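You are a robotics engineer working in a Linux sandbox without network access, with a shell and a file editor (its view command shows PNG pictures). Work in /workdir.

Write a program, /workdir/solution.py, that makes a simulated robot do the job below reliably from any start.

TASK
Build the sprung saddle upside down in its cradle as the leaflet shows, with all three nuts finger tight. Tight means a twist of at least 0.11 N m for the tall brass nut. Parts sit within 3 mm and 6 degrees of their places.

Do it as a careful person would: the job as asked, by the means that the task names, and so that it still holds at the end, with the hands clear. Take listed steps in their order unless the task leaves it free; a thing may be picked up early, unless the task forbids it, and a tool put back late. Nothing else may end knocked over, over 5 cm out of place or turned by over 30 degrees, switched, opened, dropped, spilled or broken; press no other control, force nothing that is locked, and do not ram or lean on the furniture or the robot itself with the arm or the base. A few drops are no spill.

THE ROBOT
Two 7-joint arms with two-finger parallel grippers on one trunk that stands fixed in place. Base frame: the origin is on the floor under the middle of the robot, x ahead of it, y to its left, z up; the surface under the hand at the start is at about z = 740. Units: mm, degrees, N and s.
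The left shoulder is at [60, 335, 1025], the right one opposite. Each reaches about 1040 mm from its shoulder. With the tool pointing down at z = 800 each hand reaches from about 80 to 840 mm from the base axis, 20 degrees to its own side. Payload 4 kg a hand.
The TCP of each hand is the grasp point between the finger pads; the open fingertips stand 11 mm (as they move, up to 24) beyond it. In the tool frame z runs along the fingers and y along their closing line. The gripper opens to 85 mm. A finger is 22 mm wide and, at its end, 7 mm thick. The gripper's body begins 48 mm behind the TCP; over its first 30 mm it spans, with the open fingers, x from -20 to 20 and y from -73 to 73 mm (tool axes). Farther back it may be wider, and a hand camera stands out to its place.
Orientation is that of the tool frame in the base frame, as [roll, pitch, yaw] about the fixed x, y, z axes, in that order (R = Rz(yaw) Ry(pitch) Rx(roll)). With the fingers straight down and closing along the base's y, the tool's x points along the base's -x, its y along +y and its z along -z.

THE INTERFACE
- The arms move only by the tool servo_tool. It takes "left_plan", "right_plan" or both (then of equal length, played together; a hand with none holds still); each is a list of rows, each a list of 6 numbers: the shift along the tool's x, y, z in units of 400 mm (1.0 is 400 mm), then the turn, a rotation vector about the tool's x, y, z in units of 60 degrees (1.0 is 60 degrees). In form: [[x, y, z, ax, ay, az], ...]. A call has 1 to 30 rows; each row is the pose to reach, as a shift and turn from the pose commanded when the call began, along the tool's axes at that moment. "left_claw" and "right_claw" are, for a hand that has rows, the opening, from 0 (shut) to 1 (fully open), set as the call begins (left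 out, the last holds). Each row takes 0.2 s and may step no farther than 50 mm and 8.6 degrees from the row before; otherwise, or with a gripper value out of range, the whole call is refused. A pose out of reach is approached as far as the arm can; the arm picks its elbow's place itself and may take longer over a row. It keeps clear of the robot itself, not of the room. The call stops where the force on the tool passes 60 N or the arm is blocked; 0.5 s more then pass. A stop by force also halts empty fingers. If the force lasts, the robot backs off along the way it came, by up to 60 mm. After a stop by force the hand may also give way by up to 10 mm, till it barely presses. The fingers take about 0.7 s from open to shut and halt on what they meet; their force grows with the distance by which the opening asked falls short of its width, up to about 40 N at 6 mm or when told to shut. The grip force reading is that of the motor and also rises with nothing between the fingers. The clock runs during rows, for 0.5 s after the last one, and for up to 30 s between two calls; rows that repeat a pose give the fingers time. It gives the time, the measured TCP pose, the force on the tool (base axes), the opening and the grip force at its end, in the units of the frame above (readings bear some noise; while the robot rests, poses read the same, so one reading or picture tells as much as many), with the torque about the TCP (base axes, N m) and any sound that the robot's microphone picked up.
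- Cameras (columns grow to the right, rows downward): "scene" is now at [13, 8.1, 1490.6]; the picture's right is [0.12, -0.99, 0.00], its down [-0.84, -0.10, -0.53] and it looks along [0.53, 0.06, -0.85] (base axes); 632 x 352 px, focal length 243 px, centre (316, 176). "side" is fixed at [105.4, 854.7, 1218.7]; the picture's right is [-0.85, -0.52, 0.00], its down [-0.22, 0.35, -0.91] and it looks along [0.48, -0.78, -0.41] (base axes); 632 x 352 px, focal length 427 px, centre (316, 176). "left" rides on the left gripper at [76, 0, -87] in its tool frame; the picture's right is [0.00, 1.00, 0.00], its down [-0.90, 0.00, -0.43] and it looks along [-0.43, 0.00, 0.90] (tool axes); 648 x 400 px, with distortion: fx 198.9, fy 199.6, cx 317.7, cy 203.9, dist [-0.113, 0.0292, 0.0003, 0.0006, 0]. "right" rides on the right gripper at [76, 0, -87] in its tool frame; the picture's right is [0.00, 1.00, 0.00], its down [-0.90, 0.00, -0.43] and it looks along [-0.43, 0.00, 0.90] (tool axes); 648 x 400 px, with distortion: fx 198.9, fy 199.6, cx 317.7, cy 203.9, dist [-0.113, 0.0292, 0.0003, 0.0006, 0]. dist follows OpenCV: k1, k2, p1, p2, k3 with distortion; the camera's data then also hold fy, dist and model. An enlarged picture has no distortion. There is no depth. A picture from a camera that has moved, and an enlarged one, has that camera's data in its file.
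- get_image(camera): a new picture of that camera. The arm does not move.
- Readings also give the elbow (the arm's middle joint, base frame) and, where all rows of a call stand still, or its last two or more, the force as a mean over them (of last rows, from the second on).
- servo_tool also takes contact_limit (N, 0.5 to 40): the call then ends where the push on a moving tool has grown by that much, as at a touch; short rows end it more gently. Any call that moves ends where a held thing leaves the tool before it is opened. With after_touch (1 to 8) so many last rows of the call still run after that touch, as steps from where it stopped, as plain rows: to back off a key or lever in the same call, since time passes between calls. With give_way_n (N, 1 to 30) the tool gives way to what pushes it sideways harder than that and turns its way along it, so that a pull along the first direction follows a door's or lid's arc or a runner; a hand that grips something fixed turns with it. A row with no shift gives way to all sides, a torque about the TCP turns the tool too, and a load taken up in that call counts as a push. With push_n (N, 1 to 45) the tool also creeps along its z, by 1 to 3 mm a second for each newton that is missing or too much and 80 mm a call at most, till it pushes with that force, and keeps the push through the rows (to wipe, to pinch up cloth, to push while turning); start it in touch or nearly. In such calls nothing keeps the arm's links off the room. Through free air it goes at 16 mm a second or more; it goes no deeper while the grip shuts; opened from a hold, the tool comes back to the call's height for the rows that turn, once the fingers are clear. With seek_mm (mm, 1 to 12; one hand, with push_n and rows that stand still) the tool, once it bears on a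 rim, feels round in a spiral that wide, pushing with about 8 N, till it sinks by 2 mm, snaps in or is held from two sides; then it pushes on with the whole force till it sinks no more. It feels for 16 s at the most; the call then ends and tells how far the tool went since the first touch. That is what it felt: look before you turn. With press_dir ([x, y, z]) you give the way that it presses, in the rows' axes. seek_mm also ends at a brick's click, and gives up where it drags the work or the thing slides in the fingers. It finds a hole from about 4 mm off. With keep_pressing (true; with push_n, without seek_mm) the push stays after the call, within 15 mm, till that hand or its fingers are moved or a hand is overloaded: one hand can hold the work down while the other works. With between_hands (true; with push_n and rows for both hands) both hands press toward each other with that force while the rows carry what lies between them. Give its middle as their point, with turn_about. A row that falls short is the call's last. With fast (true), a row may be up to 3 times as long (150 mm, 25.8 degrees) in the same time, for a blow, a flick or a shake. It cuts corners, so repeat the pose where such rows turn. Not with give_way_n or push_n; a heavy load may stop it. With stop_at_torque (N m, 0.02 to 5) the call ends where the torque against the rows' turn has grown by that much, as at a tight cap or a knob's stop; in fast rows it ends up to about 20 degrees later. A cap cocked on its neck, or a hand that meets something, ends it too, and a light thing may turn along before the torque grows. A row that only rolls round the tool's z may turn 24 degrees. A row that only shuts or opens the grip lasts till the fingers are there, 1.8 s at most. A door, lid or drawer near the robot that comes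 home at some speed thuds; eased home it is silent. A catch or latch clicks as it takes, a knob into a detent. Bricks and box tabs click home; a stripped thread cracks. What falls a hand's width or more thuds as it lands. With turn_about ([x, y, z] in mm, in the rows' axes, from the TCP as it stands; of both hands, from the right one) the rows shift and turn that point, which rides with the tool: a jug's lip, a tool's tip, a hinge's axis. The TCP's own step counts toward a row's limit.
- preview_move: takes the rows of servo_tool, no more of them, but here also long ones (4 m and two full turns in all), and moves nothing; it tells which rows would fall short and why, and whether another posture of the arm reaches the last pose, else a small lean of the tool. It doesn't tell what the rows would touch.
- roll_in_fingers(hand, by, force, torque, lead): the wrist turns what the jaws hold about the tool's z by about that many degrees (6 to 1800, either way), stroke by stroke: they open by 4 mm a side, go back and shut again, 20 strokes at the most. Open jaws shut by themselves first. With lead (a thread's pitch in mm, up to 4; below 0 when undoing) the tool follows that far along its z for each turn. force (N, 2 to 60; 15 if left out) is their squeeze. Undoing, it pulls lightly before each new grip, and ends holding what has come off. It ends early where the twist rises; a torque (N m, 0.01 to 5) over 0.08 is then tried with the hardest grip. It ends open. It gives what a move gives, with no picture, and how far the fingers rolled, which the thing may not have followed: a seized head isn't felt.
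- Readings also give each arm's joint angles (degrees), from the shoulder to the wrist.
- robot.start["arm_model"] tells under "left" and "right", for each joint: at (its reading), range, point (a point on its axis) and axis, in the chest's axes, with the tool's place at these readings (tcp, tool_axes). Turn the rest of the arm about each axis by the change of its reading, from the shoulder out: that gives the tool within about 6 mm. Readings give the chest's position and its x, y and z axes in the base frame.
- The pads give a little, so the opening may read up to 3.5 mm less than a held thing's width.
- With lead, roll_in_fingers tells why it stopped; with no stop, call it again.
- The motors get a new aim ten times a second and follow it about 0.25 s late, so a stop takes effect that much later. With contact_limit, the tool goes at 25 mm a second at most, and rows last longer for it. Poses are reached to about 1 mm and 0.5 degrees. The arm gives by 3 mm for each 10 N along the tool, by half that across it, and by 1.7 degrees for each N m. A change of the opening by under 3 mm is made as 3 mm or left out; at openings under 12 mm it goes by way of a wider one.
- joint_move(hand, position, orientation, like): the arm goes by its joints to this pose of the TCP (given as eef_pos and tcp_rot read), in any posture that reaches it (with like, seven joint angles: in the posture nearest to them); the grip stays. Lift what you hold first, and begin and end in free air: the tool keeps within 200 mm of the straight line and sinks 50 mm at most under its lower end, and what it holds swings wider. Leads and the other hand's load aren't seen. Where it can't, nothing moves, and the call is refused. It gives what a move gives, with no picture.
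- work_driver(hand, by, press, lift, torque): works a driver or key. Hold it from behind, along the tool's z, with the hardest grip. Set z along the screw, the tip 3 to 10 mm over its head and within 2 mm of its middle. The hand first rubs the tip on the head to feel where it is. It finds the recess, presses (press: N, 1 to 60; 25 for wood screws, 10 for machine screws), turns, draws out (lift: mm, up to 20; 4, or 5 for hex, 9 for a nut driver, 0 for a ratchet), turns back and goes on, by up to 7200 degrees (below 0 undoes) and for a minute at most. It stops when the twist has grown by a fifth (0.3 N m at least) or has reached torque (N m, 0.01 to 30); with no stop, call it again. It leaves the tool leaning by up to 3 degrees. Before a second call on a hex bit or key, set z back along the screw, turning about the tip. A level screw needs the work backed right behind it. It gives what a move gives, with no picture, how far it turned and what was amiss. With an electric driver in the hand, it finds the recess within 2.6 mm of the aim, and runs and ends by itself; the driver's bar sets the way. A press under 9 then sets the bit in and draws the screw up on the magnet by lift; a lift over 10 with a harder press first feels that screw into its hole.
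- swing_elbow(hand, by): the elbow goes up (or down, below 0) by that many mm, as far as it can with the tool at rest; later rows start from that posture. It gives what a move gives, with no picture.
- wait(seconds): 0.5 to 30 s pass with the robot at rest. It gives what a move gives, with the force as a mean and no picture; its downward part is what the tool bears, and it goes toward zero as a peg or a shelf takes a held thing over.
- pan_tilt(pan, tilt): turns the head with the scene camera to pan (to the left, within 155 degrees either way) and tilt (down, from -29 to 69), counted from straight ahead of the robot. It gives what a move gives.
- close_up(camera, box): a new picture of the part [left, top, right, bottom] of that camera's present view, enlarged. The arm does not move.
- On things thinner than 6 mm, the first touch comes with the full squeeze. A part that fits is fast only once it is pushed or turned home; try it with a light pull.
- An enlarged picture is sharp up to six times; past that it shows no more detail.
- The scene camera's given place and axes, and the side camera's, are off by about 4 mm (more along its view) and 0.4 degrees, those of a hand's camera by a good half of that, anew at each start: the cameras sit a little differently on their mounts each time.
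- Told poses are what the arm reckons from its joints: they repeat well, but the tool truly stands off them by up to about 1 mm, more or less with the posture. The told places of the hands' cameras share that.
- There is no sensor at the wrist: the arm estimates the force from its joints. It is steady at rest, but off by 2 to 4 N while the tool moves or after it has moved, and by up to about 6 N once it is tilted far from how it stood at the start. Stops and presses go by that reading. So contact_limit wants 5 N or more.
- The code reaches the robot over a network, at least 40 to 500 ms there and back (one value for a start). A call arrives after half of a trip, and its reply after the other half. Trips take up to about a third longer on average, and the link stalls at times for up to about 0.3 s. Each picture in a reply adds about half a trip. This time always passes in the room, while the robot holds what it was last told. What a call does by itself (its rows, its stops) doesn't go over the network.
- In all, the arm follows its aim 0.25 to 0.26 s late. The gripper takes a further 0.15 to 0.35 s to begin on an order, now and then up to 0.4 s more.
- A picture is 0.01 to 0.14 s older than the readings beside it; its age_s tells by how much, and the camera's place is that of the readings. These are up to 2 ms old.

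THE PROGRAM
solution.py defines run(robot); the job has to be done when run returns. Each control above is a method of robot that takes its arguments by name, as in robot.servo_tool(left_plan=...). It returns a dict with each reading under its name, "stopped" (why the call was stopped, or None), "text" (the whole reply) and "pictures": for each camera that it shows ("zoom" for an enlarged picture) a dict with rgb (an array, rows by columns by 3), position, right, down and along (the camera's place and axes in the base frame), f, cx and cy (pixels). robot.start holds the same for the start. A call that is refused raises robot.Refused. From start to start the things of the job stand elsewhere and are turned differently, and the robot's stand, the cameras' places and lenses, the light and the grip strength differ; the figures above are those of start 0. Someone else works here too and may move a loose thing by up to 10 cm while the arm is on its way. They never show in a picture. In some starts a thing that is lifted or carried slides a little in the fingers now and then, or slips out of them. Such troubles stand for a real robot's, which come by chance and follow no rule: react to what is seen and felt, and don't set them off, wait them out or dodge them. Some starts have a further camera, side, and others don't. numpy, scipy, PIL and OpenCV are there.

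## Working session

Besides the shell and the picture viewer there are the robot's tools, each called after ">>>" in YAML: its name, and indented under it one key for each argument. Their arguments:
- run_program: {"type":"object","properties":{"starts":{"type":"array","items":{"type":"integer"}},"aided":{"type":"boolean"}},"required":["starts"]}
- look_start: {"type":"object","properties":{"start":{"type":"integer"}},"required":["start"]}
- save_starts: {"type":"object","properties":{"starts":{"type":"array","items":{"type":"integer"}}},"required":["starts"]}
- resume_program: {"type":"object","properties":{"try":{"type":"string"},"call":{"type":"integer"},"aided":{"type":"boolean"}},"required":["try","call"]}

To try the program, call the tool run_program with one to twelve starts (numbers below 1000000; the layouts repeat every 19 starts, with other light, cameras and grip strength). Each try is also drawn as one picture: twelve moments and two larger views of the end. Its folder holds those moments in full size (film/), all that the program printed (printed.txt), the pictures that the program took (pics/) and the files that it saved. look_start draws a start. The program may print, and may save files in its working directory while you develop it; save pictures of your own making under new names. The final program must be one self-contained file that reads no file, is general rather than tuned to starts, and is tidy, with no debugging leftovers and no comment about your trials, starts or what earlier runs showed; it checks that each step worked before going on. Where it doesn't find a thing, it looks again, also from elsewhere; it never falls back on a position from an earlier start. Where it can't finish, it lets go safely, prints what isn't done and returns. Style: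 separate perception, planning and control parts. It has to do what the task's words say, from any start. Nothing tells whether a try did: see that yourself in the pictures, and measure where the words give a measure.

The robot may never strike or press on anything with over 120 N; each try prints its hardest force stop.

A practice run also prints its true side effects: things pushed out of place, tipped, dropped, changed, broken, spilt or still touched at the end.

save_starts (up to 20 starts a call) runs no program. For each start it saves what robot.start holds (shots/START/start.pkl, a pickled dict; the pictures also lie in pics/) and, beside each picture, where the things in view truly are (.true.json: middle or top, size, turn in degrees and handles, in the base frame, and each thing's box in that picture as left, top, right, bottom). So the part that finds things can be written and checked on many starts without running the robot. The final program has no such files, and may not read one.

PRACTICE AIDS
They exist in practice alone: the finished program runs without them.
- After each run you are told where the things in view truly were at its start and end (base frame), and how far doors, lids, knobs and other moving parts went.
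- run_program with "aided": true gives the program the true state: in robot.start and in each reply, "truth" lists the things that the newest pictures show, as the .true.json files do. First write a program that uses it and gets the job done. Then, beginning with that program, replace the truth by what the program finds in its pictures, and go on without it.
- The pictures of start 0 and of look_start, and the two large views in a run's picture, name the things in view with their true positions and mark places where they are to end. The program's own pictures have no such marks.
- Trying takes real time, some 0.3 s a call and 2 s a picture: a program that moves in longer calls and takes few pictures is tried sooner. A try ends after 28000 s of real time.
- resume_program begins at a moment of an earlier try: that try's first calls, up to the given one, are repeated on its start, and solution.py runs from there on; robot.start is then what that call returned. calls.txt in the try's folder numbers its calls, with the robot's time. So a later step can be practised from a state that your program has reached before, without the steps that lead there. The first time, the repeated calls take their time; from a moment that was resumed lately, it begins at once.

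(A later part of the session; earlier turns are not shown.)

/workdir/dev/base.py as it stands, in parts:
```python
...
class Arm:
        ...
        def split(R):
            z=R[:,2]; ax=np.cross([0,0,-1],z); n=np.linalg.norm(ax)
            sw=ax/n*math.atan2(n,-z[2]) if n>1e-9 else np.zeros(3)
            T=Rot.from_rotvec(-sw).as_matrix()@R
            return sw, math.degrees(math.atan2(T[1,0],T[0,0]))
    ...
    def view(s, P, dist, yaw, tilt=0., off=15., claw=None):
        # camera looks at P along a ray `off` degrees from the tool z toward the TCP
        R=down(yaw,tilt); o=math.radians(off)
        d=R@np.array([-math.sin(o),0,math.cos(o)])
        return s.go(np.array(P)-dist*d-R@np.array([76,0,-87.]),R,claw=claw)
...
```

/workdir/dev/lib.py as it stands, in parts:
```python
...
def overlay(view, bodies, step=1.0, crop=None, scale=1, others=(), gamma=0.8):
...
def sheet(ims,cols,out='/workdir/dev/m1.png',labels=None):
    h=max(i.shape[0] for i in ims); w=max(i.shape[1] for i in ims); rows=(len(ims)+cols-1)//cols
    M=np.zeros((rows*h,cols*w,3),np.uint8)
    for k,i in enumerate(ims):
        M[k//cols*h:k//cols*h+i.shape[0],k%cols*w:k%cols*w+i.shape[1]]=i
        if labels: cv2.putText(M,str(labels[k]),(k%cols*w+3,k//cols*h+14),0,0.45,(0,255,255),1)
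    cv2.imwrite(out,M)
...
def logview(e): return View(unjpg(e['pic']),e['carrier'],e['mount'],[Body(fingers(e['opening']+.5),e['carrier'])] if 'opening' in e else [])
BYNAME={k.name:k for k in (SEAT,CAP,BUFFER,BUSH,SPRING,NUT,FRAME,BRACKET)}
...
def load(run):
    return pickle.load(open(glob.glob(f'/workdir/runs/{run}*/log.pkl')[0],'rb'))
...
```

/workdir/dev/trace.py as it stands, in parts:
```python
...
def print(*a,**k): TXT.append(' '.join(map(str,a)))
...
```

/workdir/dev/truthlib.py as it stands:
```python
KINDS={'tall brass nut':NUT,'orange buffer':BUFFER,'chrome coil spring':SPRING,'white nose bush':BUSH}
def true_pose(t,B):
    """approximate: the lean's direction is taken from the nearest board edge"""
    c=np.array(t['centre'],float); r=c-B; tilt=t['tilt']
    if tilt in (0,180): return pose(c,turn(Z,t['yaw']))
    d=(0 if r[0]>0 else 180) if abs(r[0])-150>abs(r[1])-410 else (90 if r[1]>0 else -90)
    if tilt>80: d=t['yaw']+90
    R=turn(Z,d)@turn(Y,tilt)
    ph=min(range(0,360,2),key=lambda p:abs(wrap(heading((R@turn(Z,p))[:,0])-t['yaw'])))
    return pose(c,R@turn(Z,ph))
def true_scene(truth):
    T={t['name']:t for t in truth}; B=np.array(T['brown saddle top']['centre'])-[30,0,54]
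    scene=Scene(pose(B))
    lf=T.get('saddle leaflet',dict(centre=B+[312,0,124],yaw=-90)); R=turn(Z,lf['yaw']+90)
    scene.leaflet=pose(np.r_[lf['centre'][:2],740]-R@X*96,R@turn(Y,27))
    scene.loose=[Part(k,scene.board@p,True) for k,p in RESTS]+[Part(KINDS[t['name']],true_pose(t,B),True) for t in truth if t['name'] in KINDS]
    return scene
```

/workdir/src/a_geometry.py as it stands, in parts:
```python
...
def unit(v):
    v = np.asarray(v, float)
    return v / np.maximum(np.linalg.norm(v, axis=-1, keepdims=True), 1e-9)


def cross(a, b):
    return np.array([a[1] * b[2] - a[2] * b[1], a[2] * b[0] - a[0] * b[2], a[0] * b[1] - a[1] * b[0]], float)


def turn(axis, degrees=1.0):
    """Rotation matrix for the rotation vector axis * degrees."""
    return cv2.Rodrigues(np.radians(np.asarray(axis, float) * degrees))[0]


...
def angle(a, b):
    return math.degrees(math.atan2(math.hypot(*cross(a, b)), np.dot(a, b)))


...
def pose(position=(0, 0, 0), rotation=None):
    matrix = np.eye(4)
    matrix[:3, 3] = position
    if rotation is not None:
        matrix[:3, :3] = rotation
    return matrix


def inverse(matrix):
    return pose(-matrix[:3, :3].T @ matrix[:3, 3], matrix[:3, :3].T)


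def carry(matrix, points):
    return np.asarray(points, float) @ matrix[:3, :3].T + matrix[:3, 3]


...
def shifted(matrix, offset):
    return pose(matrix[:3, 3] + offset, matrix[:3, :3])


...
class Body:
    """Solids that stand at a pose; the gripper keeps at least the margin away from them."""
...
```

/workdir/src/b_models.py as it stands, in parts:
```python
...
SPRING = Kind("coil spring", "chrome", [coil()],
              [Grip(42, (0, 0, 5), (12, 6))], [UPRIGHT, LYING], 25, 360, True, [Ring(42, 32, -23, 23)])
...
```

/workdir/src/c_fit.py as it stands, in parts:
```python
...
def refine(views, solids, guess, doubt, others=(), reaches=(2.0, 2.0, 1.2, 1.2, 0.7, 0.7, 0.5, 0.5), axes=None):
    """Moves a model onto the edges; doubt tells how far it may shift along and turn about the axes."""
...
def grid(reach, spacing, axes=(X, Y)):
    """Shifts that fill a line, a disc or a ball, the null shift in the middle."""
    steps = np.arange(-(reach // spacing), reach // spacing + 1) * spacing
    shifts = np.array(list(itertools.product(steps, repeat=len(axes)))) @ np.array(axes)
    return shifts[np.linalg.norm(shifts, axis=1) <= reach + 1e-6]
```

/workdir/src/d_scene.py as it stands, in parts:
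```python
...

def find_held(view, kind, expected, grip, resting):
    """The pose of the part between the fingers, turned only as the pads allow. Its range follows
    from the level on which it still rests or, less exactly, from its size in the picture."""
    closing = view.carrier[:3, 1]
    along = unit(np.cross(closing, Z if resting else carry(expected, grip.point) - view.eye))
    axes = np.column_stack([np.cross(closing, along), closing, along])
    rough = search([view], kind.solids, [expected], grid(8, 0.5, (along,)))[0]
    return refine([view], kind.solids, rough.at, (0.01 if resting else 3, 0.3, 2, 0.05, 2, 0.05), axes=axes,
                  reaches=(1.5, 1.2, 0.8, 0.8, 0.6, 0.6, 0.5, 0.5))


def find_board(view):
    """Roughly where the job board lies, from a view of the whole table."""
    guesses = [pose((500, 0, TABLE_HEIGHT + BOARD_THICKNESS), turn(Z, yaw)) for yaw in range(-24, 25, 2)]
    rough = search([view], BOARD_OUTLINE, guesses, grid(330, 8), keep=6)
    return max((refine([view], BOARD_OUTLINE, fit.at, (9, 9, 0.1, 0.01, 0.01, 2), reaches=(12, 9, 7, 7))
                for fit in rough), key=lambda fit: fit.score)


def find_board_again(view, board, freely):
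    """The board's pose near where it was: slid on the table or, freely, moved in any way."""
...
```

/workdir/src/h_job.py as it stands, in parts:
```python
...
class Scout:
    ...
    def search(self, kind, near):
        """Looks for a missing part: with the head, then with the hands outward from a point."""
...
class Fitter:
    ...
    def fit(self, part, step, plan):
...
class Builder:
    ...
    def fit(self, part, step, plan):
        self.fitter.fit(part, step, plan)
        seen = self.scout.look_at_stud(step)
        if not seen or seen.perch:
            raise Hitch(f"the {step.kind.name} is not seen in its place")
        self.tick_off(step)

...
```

```bash
cd /workdir/dev; cat > t25.py <<'E'
exec(open('/workdir/dev/lib.py').read())
import os
def helds():
    if os.path.exists('helds.pkl'): return pickle.load(open('helds.pkl','rb'))
    H=[]
    for f in sorted(glob.glob('/workdir/runs/02[2-4]_start*/log.pkl')):
        L=pickle.load(open(f,'rb'))
        for i,e in enumerate(L):
            if e['tag']=='held' and L[i-1]['tag']=='held' and L[i-2]['tag']=='held' and L[i-1]['t']!=e['t']:
                H.append((f.split('/')[-2][-3:],i,L[i-1],e))
    pickle.dump(H,open('helds.pkl','wb')); return H
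def tr(e):
    kind=BYNAME[e['kind']]; m=carry(e['at'],kind.middle)
    T=[t for t in e['truth'] if kind.name.split()[-1] in t['name'] and (kind is not SPRING or 'coil' in t['name'])]
    return min(T,key=lambda t:np.linalg.norm(np.array(t['centre'])-m)) if T else None
if __name__=='__main__':
  H=helds(); print(len(H))
  for k,(run,i,a,b) in enumerate(H):
    kind=BYNAME[b['kind']]; ta,tb=tr(a),tr(b)
    if not ta or not tb: continue
    d=carry(inverse(b['carrier']),tb['centre'])-carry(inverse(a['carrier']),ta['centre'])
    pred=b['carrier']@inverse(a['carrier'])@a['at']; 
    est=carry(inverse(b['carrier'])@b['at'],kind.middle)-carry(inverse(a['carrier'])@a['at'],kind.middle)
    tilt=lambda T:angle(T[:3,2],Z); f=lambda t:min(t,180-t)
    if np.linalg.norm(d)>1.7 or abs(f(tilt(pred))-f(tb['tilt']))>2.5: print(k,run,i,kind.name[-7:],'slid',d.round(1),'est',est.round(1),'tilt true',tb['tilt'],'pred %.0f est %.0f'%(tilt(pred),tilt(b['at'])),'w',a['opening'],b['opening'])
E
python3 t25.py
```

```text
257
6 120 101  spring slid [-1.3  0.3 -2.2] est [-0.6  0.1  0.6] tilt true 179 pred 180 est 180 w 40.5 40.5
50 203 25 ng seat slid [ 0.1 -0.4 -0.6] est [-0.4  0.   0.1] tilt true 4 pred 0 est 4 w 44.5 44.5
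55 203 65  spring slid [-1.2  0.5 22.9] est [6.1 0.1 5.3] tilt true 0 pred 0 est 1 w 41.6 41.3
63 203 161 nut slid [-0.5 -0.2  0.6] est [-0.7  0.   0.8] tilt true 180 pred 3 est 5 w 14.1 14.1
65 207 23 ng seat slid [-0.3  0.5 -5.5] est [-1.2  0.1 -3.9] tilt true 2 pred 1 est 1 w 44.4 44.4
69 207 57  spring slid [-0.8 -0.5  2.2] est [ 0.6 -0.   2. ] tilt true 0 pred 1 est 1 w 40.5 40.8
86 209 69  spring slid [-0.9  0.1  0.4] est [ 6.2 -0.1  5.3] tilt true 16 pred 0 est 0 w 41.7 41.7
108 202 126 bracket slid [-1.3  0.6  0.2] est [ 0.4  0.1 -0.4] tilt true 0 pred 3 est 4 w 10.9 10.9
112 204 61 ng seat slid [ 0.2 -0.4 -0.6] est [-0.1 -0.   0.2] tilt true 72 pred 69 est 69 w 45.6 45.6
131 205 60  spring slid [0.4 0.  4.6] est [0.4 0.1 3.1] tilt true 0 pred 0 est 1 w 40.3 40.9
132 205 66  spring slid [0.8 0.6 4.2] est [-5.   0.1 -3.2] tilt true 3 pred 0 est 1 w 40.3 40.9
142 205 168 nut slid [-0.8  0.1 -2.2] est [-0.1 -0.  -2.4] tilt true 180 pred 2 est 0 w 13.9 13.9
157 206 156 nut slid [ 0.1 -0.4 -1.9] est [-0.  -0.1 -1.5] tilt true 0 pred 0 est 0 w 14.0 14.0
170 208 118 l frame slid [ 1.6 -1.1  3.6] est [-0.2  0.  -0.5] tilt true 6 pred 1 est 1 w 49.7 49.7
234 213 98 bracket slid [-1.   1.1  3.3] est [0.9 0.3 1.2] tilt true 0 pred 1 est 3 w 10.7 10.7
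246 214 77  spring slid [-0.2  1.   1.7] est [ 0.4 -0.   1.3] tilt true 0 pred 1 est 1 w 40.3 40.3
250 214 103 l frame slid [-0.1  0.9  1.4] est [1.1 0.3 1.6] tilt true 4 pred 0 est 0 w 49.7 49.7
```

```bash
cd /workdir/dev; cat > t26.py <<'E'
__name__='x'; exec(open('/workdir/dev/t25.py').read())
H=helds(); ims=[]; lab=[]
for k in map(int,sys.argv[1:]):
    for e in H[k][2:]:
        ims.append(overlay(logview(e),[Body(BYNAME[e['kind']].solids,e['at'])],step=3,scale=.45)); lab.append(f"{k} t{tr(e)['tilt']}")
sheet(ims,4,labels=lab)
E
python3 t26.py 55 86 132 131 250 234 65 50
```

```text
(no output)
```

View /workdir/dev/m1.png

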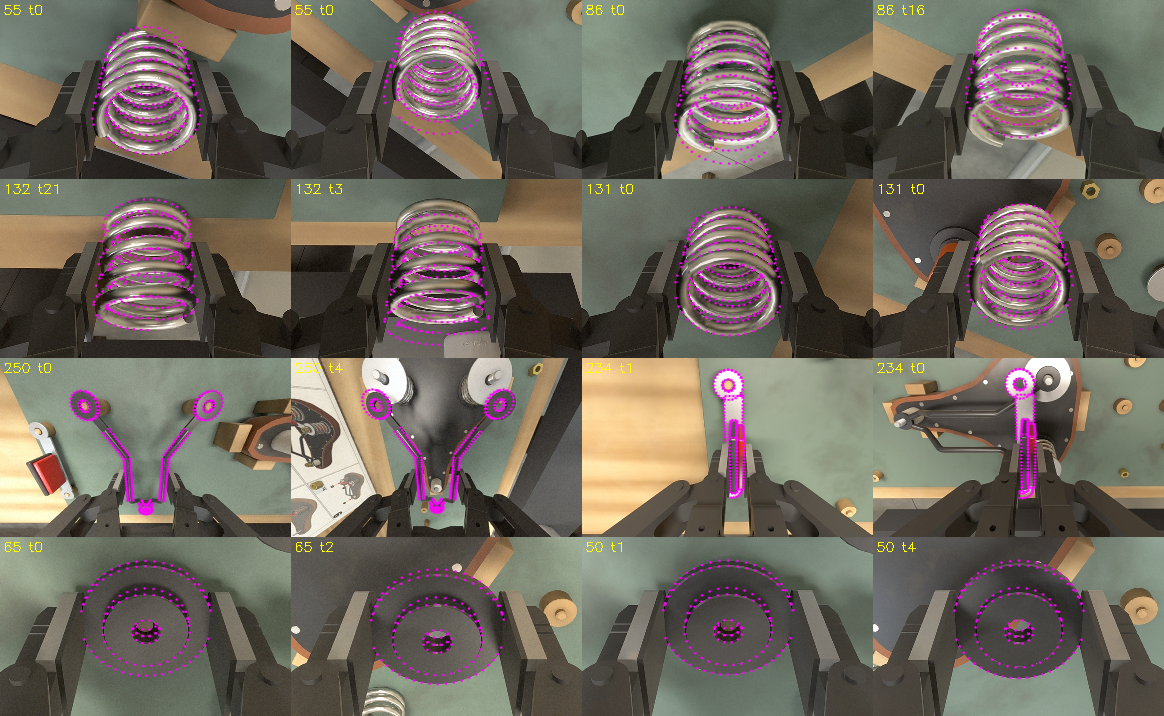

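```bash
cd /workdir; python3 - <<'E'
p='src/d_scene.py'; s=open(p).read()
old=s[s.index("def find_held("):s.index("def find_board(view)")]
new='''def find_held(view, kind, expected, grip, resting):
    """The pose of the part between the fingers, moved only as the pads allow. Its range follows
    from the level on which it still rests or, less exactly, from its size in the picture."""
    closing, pivot = view.carrier[:3, 1], carry(expected, grip.point)
    along = unit(np.cross(closing, Z if resting else pivot - view.eye))
    axes = np.column_stack([np.cross(closing, along), closing, along])

    def refined(guess):
        return refine([view], kind.solids, guess, (0.01 if resting else 3, 0.3, 2, 0.05, 2, 0.05), axes=axes,
                      reaches=(1.5, 1.2, 0.8, 0.8, 0.6, 0.6, 0.5, 0.5))

    steady = refined(search([view], kind.solids, [expected], grid(3, 0.5, (along,)))[0].at)
    pitches = np.arange(-4, 5) * (2.5 if kind.keyed else 5)
    guesses = [pose(pivot, turn(closing, pitch)) @ shifted(expected, -pivot) for pitch in pitches]
    shifts = grid(8, 0.5, (along,)) if resting else grid(0.6 * min(kind.radius, 30) + 3, 1, (along, axes[:, 0]))
    slid = max((refined(fit.at) for fit in search([view], kind.solids, guesses, shifts, keep=4)), key=lambda fit: fit.score)
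    return slid if slid.score > steady.score + 0.03 else steady


'''
s=s.replace(old,new); open(p,'w').write(s)
E
cd dev; cat > t27.py <<'E'
__name__='x'; exec(open('/workdir/dev/t25.py').read())
H=helds(); st=collections.defaultdict(list); t0=time.time()
for k,(run,i,a,b) in enumerate(H):
    kind=BYNAME[b['kind']]; ta,tb=tr(a),tr(b)
    if not ta or not tb or k%2!=int(sys.argv[1]): continue
    tip=carry(b['carrier'],(0,0,15)); grip=min(kind.grips,key=lambda g:np.linalg.norm(carry(b['guess'],g.point)-tip)+abs(g.width-b['opening']))
    f=find_held(logview(b),kind,b['guess'],grip,False)
    d=carry(inverse(b['carrier']),tb['centre'])-carry(inverse(a['carrier']),ta['centre'])
    def est(T): return carry(inverse(b['carrier'])@T,kind.middle)-carry(inverse(a['carrier'])@a['at'],kind.middle)
    g=lambda t:min(t,180-t); tilt=lambda T:g(angle(T[:3,2],Z))
    r=[np.linalg.norm(est(b['at'])-d),np.linalg.norm(est(f.at)-d),abs(tilt(b['at'])-g(tb['tilt'])),abs(tilt(f.at)-g(tb['tilt']))]; st[kind.name].append(r)
    if max(r[:2])>2.5 or max(r[2:])>3.5: print(k,kind.name[-7:],'slid',d.round(1),'old',est(b['at']).round(1),'new',est(f.at).round(1),'%.2f'%f.score,'tilt',tb['tilt'],'old %.0f new %.0f'%(tilt(b['at']),tilt(f.at)))
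for n,r in st.items(): print(n,len(r),np.sqrt((np.array(r)**2).mean(0)))
print(time.time()-t0)
E
python3 t27.py 0 > o0.txt & python3 t27.py 1 > o1.txt; wait; cat o0.txt o1.txt
```

```text
6  spring slid [-1.3  0.3 -2.2] old [-0.6  0.1  0.6] new [-0.6  0.1  0.6] 0.42 tilt 179 old 0 new 0
32 nut slid [ 0.2 -0.3  0.1] old [-0.  -0.1  0. ] new [-3.5 -0.3  4.4] 0.64 tilt 0 old 0 new 3
34 nut slid [ 0.2 -0.7 -0.4] old [-0.2 -0.1  0.2] new [-4.1 -0.3  4.9] 0.63 tilt 180 old 0 new 5
40  spring slid [ 0.8 -0.3  0.1] old [-3.3 -0.1 -2.4] new [-0.4  0.1  1.5] 0.29 tilt 1 old 2 new 2
48 nut slid [ 0.7 -0.   0.5] old [ 0.1 -0.1 -0.1] new [-3.7 -0.2  4.7] 0.59 tilt 0 old 0 new 4
52 buffer slid [ 0.5  0.2 -0.6] old [ 0. -0. -0.] new [-1.2 -0.   1.5] 0.63 tilt 0 old 1 new 2
54  spring slid [-0.2 -0.8  0.2] old [ 0.9 -0.3  3.1] new [ 0.9 -0.3  3.1] 0.35 tilt 0 old 1 new 1
62 nut slid [-0.7  0.4  0.4] old [ 0.7  0.1 -1. ] new [-3.6  0.3  4.3] 0.63 tilt 0 old 0 new 3
64 nut slid [-0.3 -0.7 -1.2] old [-0. -0. -1.] new [-3.8  0.   3.5] 0.66 tilt 0 old 0 new 5
78 nut slid [ 0.4 -0.8  0.8] old [ 0.1 -0.1 -0.1] new [-4.4 -0.2  5.8] 0.68 tilt 0 old 0 new 3
86  spring slid [-0.9  0.1  0.4] old [ 6.2 -0.1  5.3] new [ 7.5  0.  -4.8] 0.30 tilt 16 old 0 new 13
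94 nut slid [ 0.   0.4 -0.1] old [ 0.1 -0.1 -0.1] new [-3.3 -0.2  4.2] 0.58 tilt 0 old 0 new 3
98 buffer slid [-0.4 -0.5  0.1] old [-1.2  0.   1.5] new [-1.8  0.1  2.6] 0.58 tilt 0 old 1 new 2
108 bracket slid [-1.3  0.6  0.2] old [ 0.4  0.1 -0.4] new [ 0.4  0.1 -0.4] 0.45 tilt 0 old 4 new 4
130 buffer slid [ 0.4 -0.2  0.2] old [-0.2 -0.   0.4] new [-1.8 -0.1  2.8] 0.57 tilt 0 old 1 new 2
132  spring slid [0.8 0.6 4.2] old [-5.   0.1 -3.2] new [-1.8  0.1  7.8] 0.30 tilt 3 old 1 new 1
142 nut slid [-0.8  0.1 -2.2] old [-0.1 -0.  -2.4] new [-4.   0.   2.2] 0.64 tilt 180 old 0 new 4
170 l frame slid [ 1.6 -1.1  3.6] old [-0.2  0.  -0.5] new [2.2 0.  3.2] 0.43 tilt 6 old 1 new 6
174 nut slid [-0.4  0.7  1. ] old [-0.1 -0.   0.1] new [-3.6 -0.2  4.4] 0.60 tilt 0 old 0 new 3
222 nut slid [ 0.3 -0.  -0.2] old [-0.  -0.1  0. ] new [-4.2 -0.3  5.2] 0.64 tilt 0 old 0 new 4
234 bracket slid [-1.   1.1  3.3] old [0.9 0.3 1.2] new [0.8 0.3 1.3] 0.48 tilt 0 old 3 new 3
238 nut slid [-0.4 -0.6  0.4] old [-0.  -0.1  0.2] new [-3.9 -0.2  4.7] 0.71 tilt 0 old 0 new 5
250 l frame slid [-0.1  0.9  1.4] old [1.1 0.3 1.6] new [0.  0.5 2.4] 0.31 tilt 4 old 0 new 0
252 nut slid [ 0.2 -0.3 -1.1] old [ 0.4 -0.1 -1.5] new [-3.9 -0.2  3.7] 0.67 tilt 0 old 0 new 5
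256 nut slid [-0.3  0.4  0.7] old [ 0.3 -0.1 -0.4] new [-3.4 -0.3  4.2] 0.65 tilt 0 old 0 new 4
spring seat 17 [0.93 1.04 1.01 1.02]
buffer 18 [1.18 1.71 1.   1.29]
coil spring 23 [3.1  2.62 3.42 0.93]
spring cap 16 [1.02 1.17 1.15 0.62]
nose bush 11 [0.8  1.23 1.26 1.65]
reflector bracket 10 [1.43 1.43 1.91 1.94]
nut 28 [1.04 4.09 0.43 2.84]
rail frame 6 [2.13 1.13 2.34 1.45]
41.372679233551025
15 buffer slid [-0.3  0.2  0.1] old [-0. -0.  0.] new [ 1.4 -0.  -2.1] 0.74 tilt 1 old 1 new 1
31 nut slid [ 0.4 -0.3  0.9] old [ 0. -0.  0.] new [-3.6 -0.3  4.6] 0.55 tilt 0 old 0 new 3
41  spring slid [-0.4  0.7  0.2] old [ 0.3  0.  -0.1] new [-1.7 -0.   2.6] 0.39 tilt 0 old 1 new 0
47 nut slid [ 0.4 -0.3 -0.2] old [ 0.3 -0.  -0.3] new [-3.6 -0.2  4.5] 0.53 tilt 0 old 0 new 3
55  spring slid [-1.2  0.5 22.9] old [6.1 0.1 5.3] new [-1.2 -0.  22.1] 0.41 tilt 0 old 1 new 0
63 nut slid [-0.5 -0.2  0.6] old [-0.7  0.   0.8] new [-0.7  0.   0.8] 0.63 tilt 180 old 5 new 5
77 nut slid [ 0.6 -0.   0.2] old [ 0.1  0.  -0.2] new [-3.6 -0.   4.5] 0.57 tilt 0 old 0 new 3
79 nut slid [-0.3 -0.1 -0.1] old [-0.2 -0.1  0.2] new [-4.  -0.1  4.8] 0.63 tilt 0 old 0 new 5
85  spring slid [-1.1  0.3 -0.5] old [ 0.4  0.  -0.5] new [ 1.3  0.  -1.7] 0.33 tilt 3 old 1 new 4
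87  spring slid [-0.2  0.4 -0.6] old [ 3.4 -0.   4.1] new [1.4 0.  6.5] 0.32 tilt 0 old 0 new 0
109 nut slid [-0.7 -0.1 -0. ] old [ 0.1  0.1 -0.1] new [-4.8  0.2  5.6] 0.64 tilt 0 old 0 new 5
131  spring slid [0.4 0.  4.6] old [0.4 0.1 3.1] new [-1.3 -0.1  6.8] 0.42 tilt 0 old 1 new 0
145 buffer slid [ 0.9  0.1 -0.4] old [-0.1 -0.1  0.2] new [-2.  -0.1  3.2] 0.56 tilt 0 old 0 new 2
157 nut slid [ 0.1 -0.4 -1.9] old [-0.  -0.1 -1.5] new [-4.4 -0.3  3.9] 0.62 tilt 0 old 0 new 5
173 nut slid [0.8 0.2 0.1] old [-0.2 -0.1  0.2] new [-3.9 -0.2  4.7] 0.63 tilt 0 old 0 new 3
189 nut slid [ 0.8  0.6 -0.5] old [ 0.3  0.  -0.5] new [-3.   0.1  1.4] 0.69 tilt 1 old 1 new 19
193 buffer slid [0.1 0.2 0.4] old [-0.9 -0.1  1.1] new [-2.1  0.   3.3] 0.60 tilt 0 old 2 new 3
235 nut slid [ 0.4 -0.1  0. ] old [ 0.1 -0.1 -0. ] new [-3.5 -0.2  4.5] 0.59 tilt 0 old 0 new 3
241 buffer slid [-0.1  0.  -0.3] old [-1.1 -0.   1.5] new [-2.2 -0.1  3.4] 0.61 tilt 0 old 1 new 2
251 bracket slid [-0.2  0.1 -0.6] old [ 0.2 -0.  -0.2] new [ 0.3  0.  -0.5] 0.40 tilt 0 old 3 new 4
255 nut slid [ 0.2  0.3 -0.3] old [ 0.1 -0.  -0.1] new [-3.9 -0.3  5. ] 0.67 tilt 0 old 0 new 3
spring seat 18 [0.9  0.86 0.47 0.44]
buffer 20 [0.89 2.08 0.77 1.36]
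coil spring 23 [4.28 2.04 0.77 0.52]
spring cap 16 [1.18 1.41 0.96 0.61]
rail frame 11 [0.95 0.95 0.34 0.34]
nut 29 [0.78 3.71 0.92 4.14]
nose bush 5 [0.69 1.2  1.35 1.77]
reflector bracket 6 [1.09 1.05 1.93 2.  ]
45.51031565666199
```

```bash
cd /workdir; wc -l src/*.py; ls dev | head -80; ls runs | tail -15
```

```text
   278 src/a_geometry.py
   205 src/b_models.py
   245 src/c_fit.py
   174 src/d_scene.py
   237 src/d_tparts.py
   418 src/e_plan.py
   175 src/g_control.py
   489 src/h_job.py
  2221 total
arm.py
base.py
build.py
cfg.py
collect.py
drops.pkl
drops.py
grip.py
headmounts.pkl
helds.pkl
lib.py
m1.png
m2.png
mech.py
mon.sh
mon.txt
mont.py
mounts.pkl
o0.txt
o1.txt
o2.txt
ortho.py
pics.py
plan.txt
prof.out
res_frame.pkl
res_seat.pkl
sp.pkl
src_020
summ.py
surveys.pkl
t1.py
t10.py
t11.py
t12.py
t13.py
t14.py
t15.py
t16.py
t17.py
t18.py
t19.py
t2.py
t20.py
t21.py
t22.py
t23.py
t24.py
t25.py
t26.py
t27.py
t3.py
t4.py
t5.py
t6.py
t7.py
t8.py
t9.py
trace.py
truthlib.py
x_data.py
x_drop.py
x_park.py
x_room.py
023_start207
023_start208
023_start209
023_start210
023_start211
024_start202
024_start204
024_start205
024_start206
024_start208
024_start210
024_start211
024_start212
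024_start213
024_start214
```

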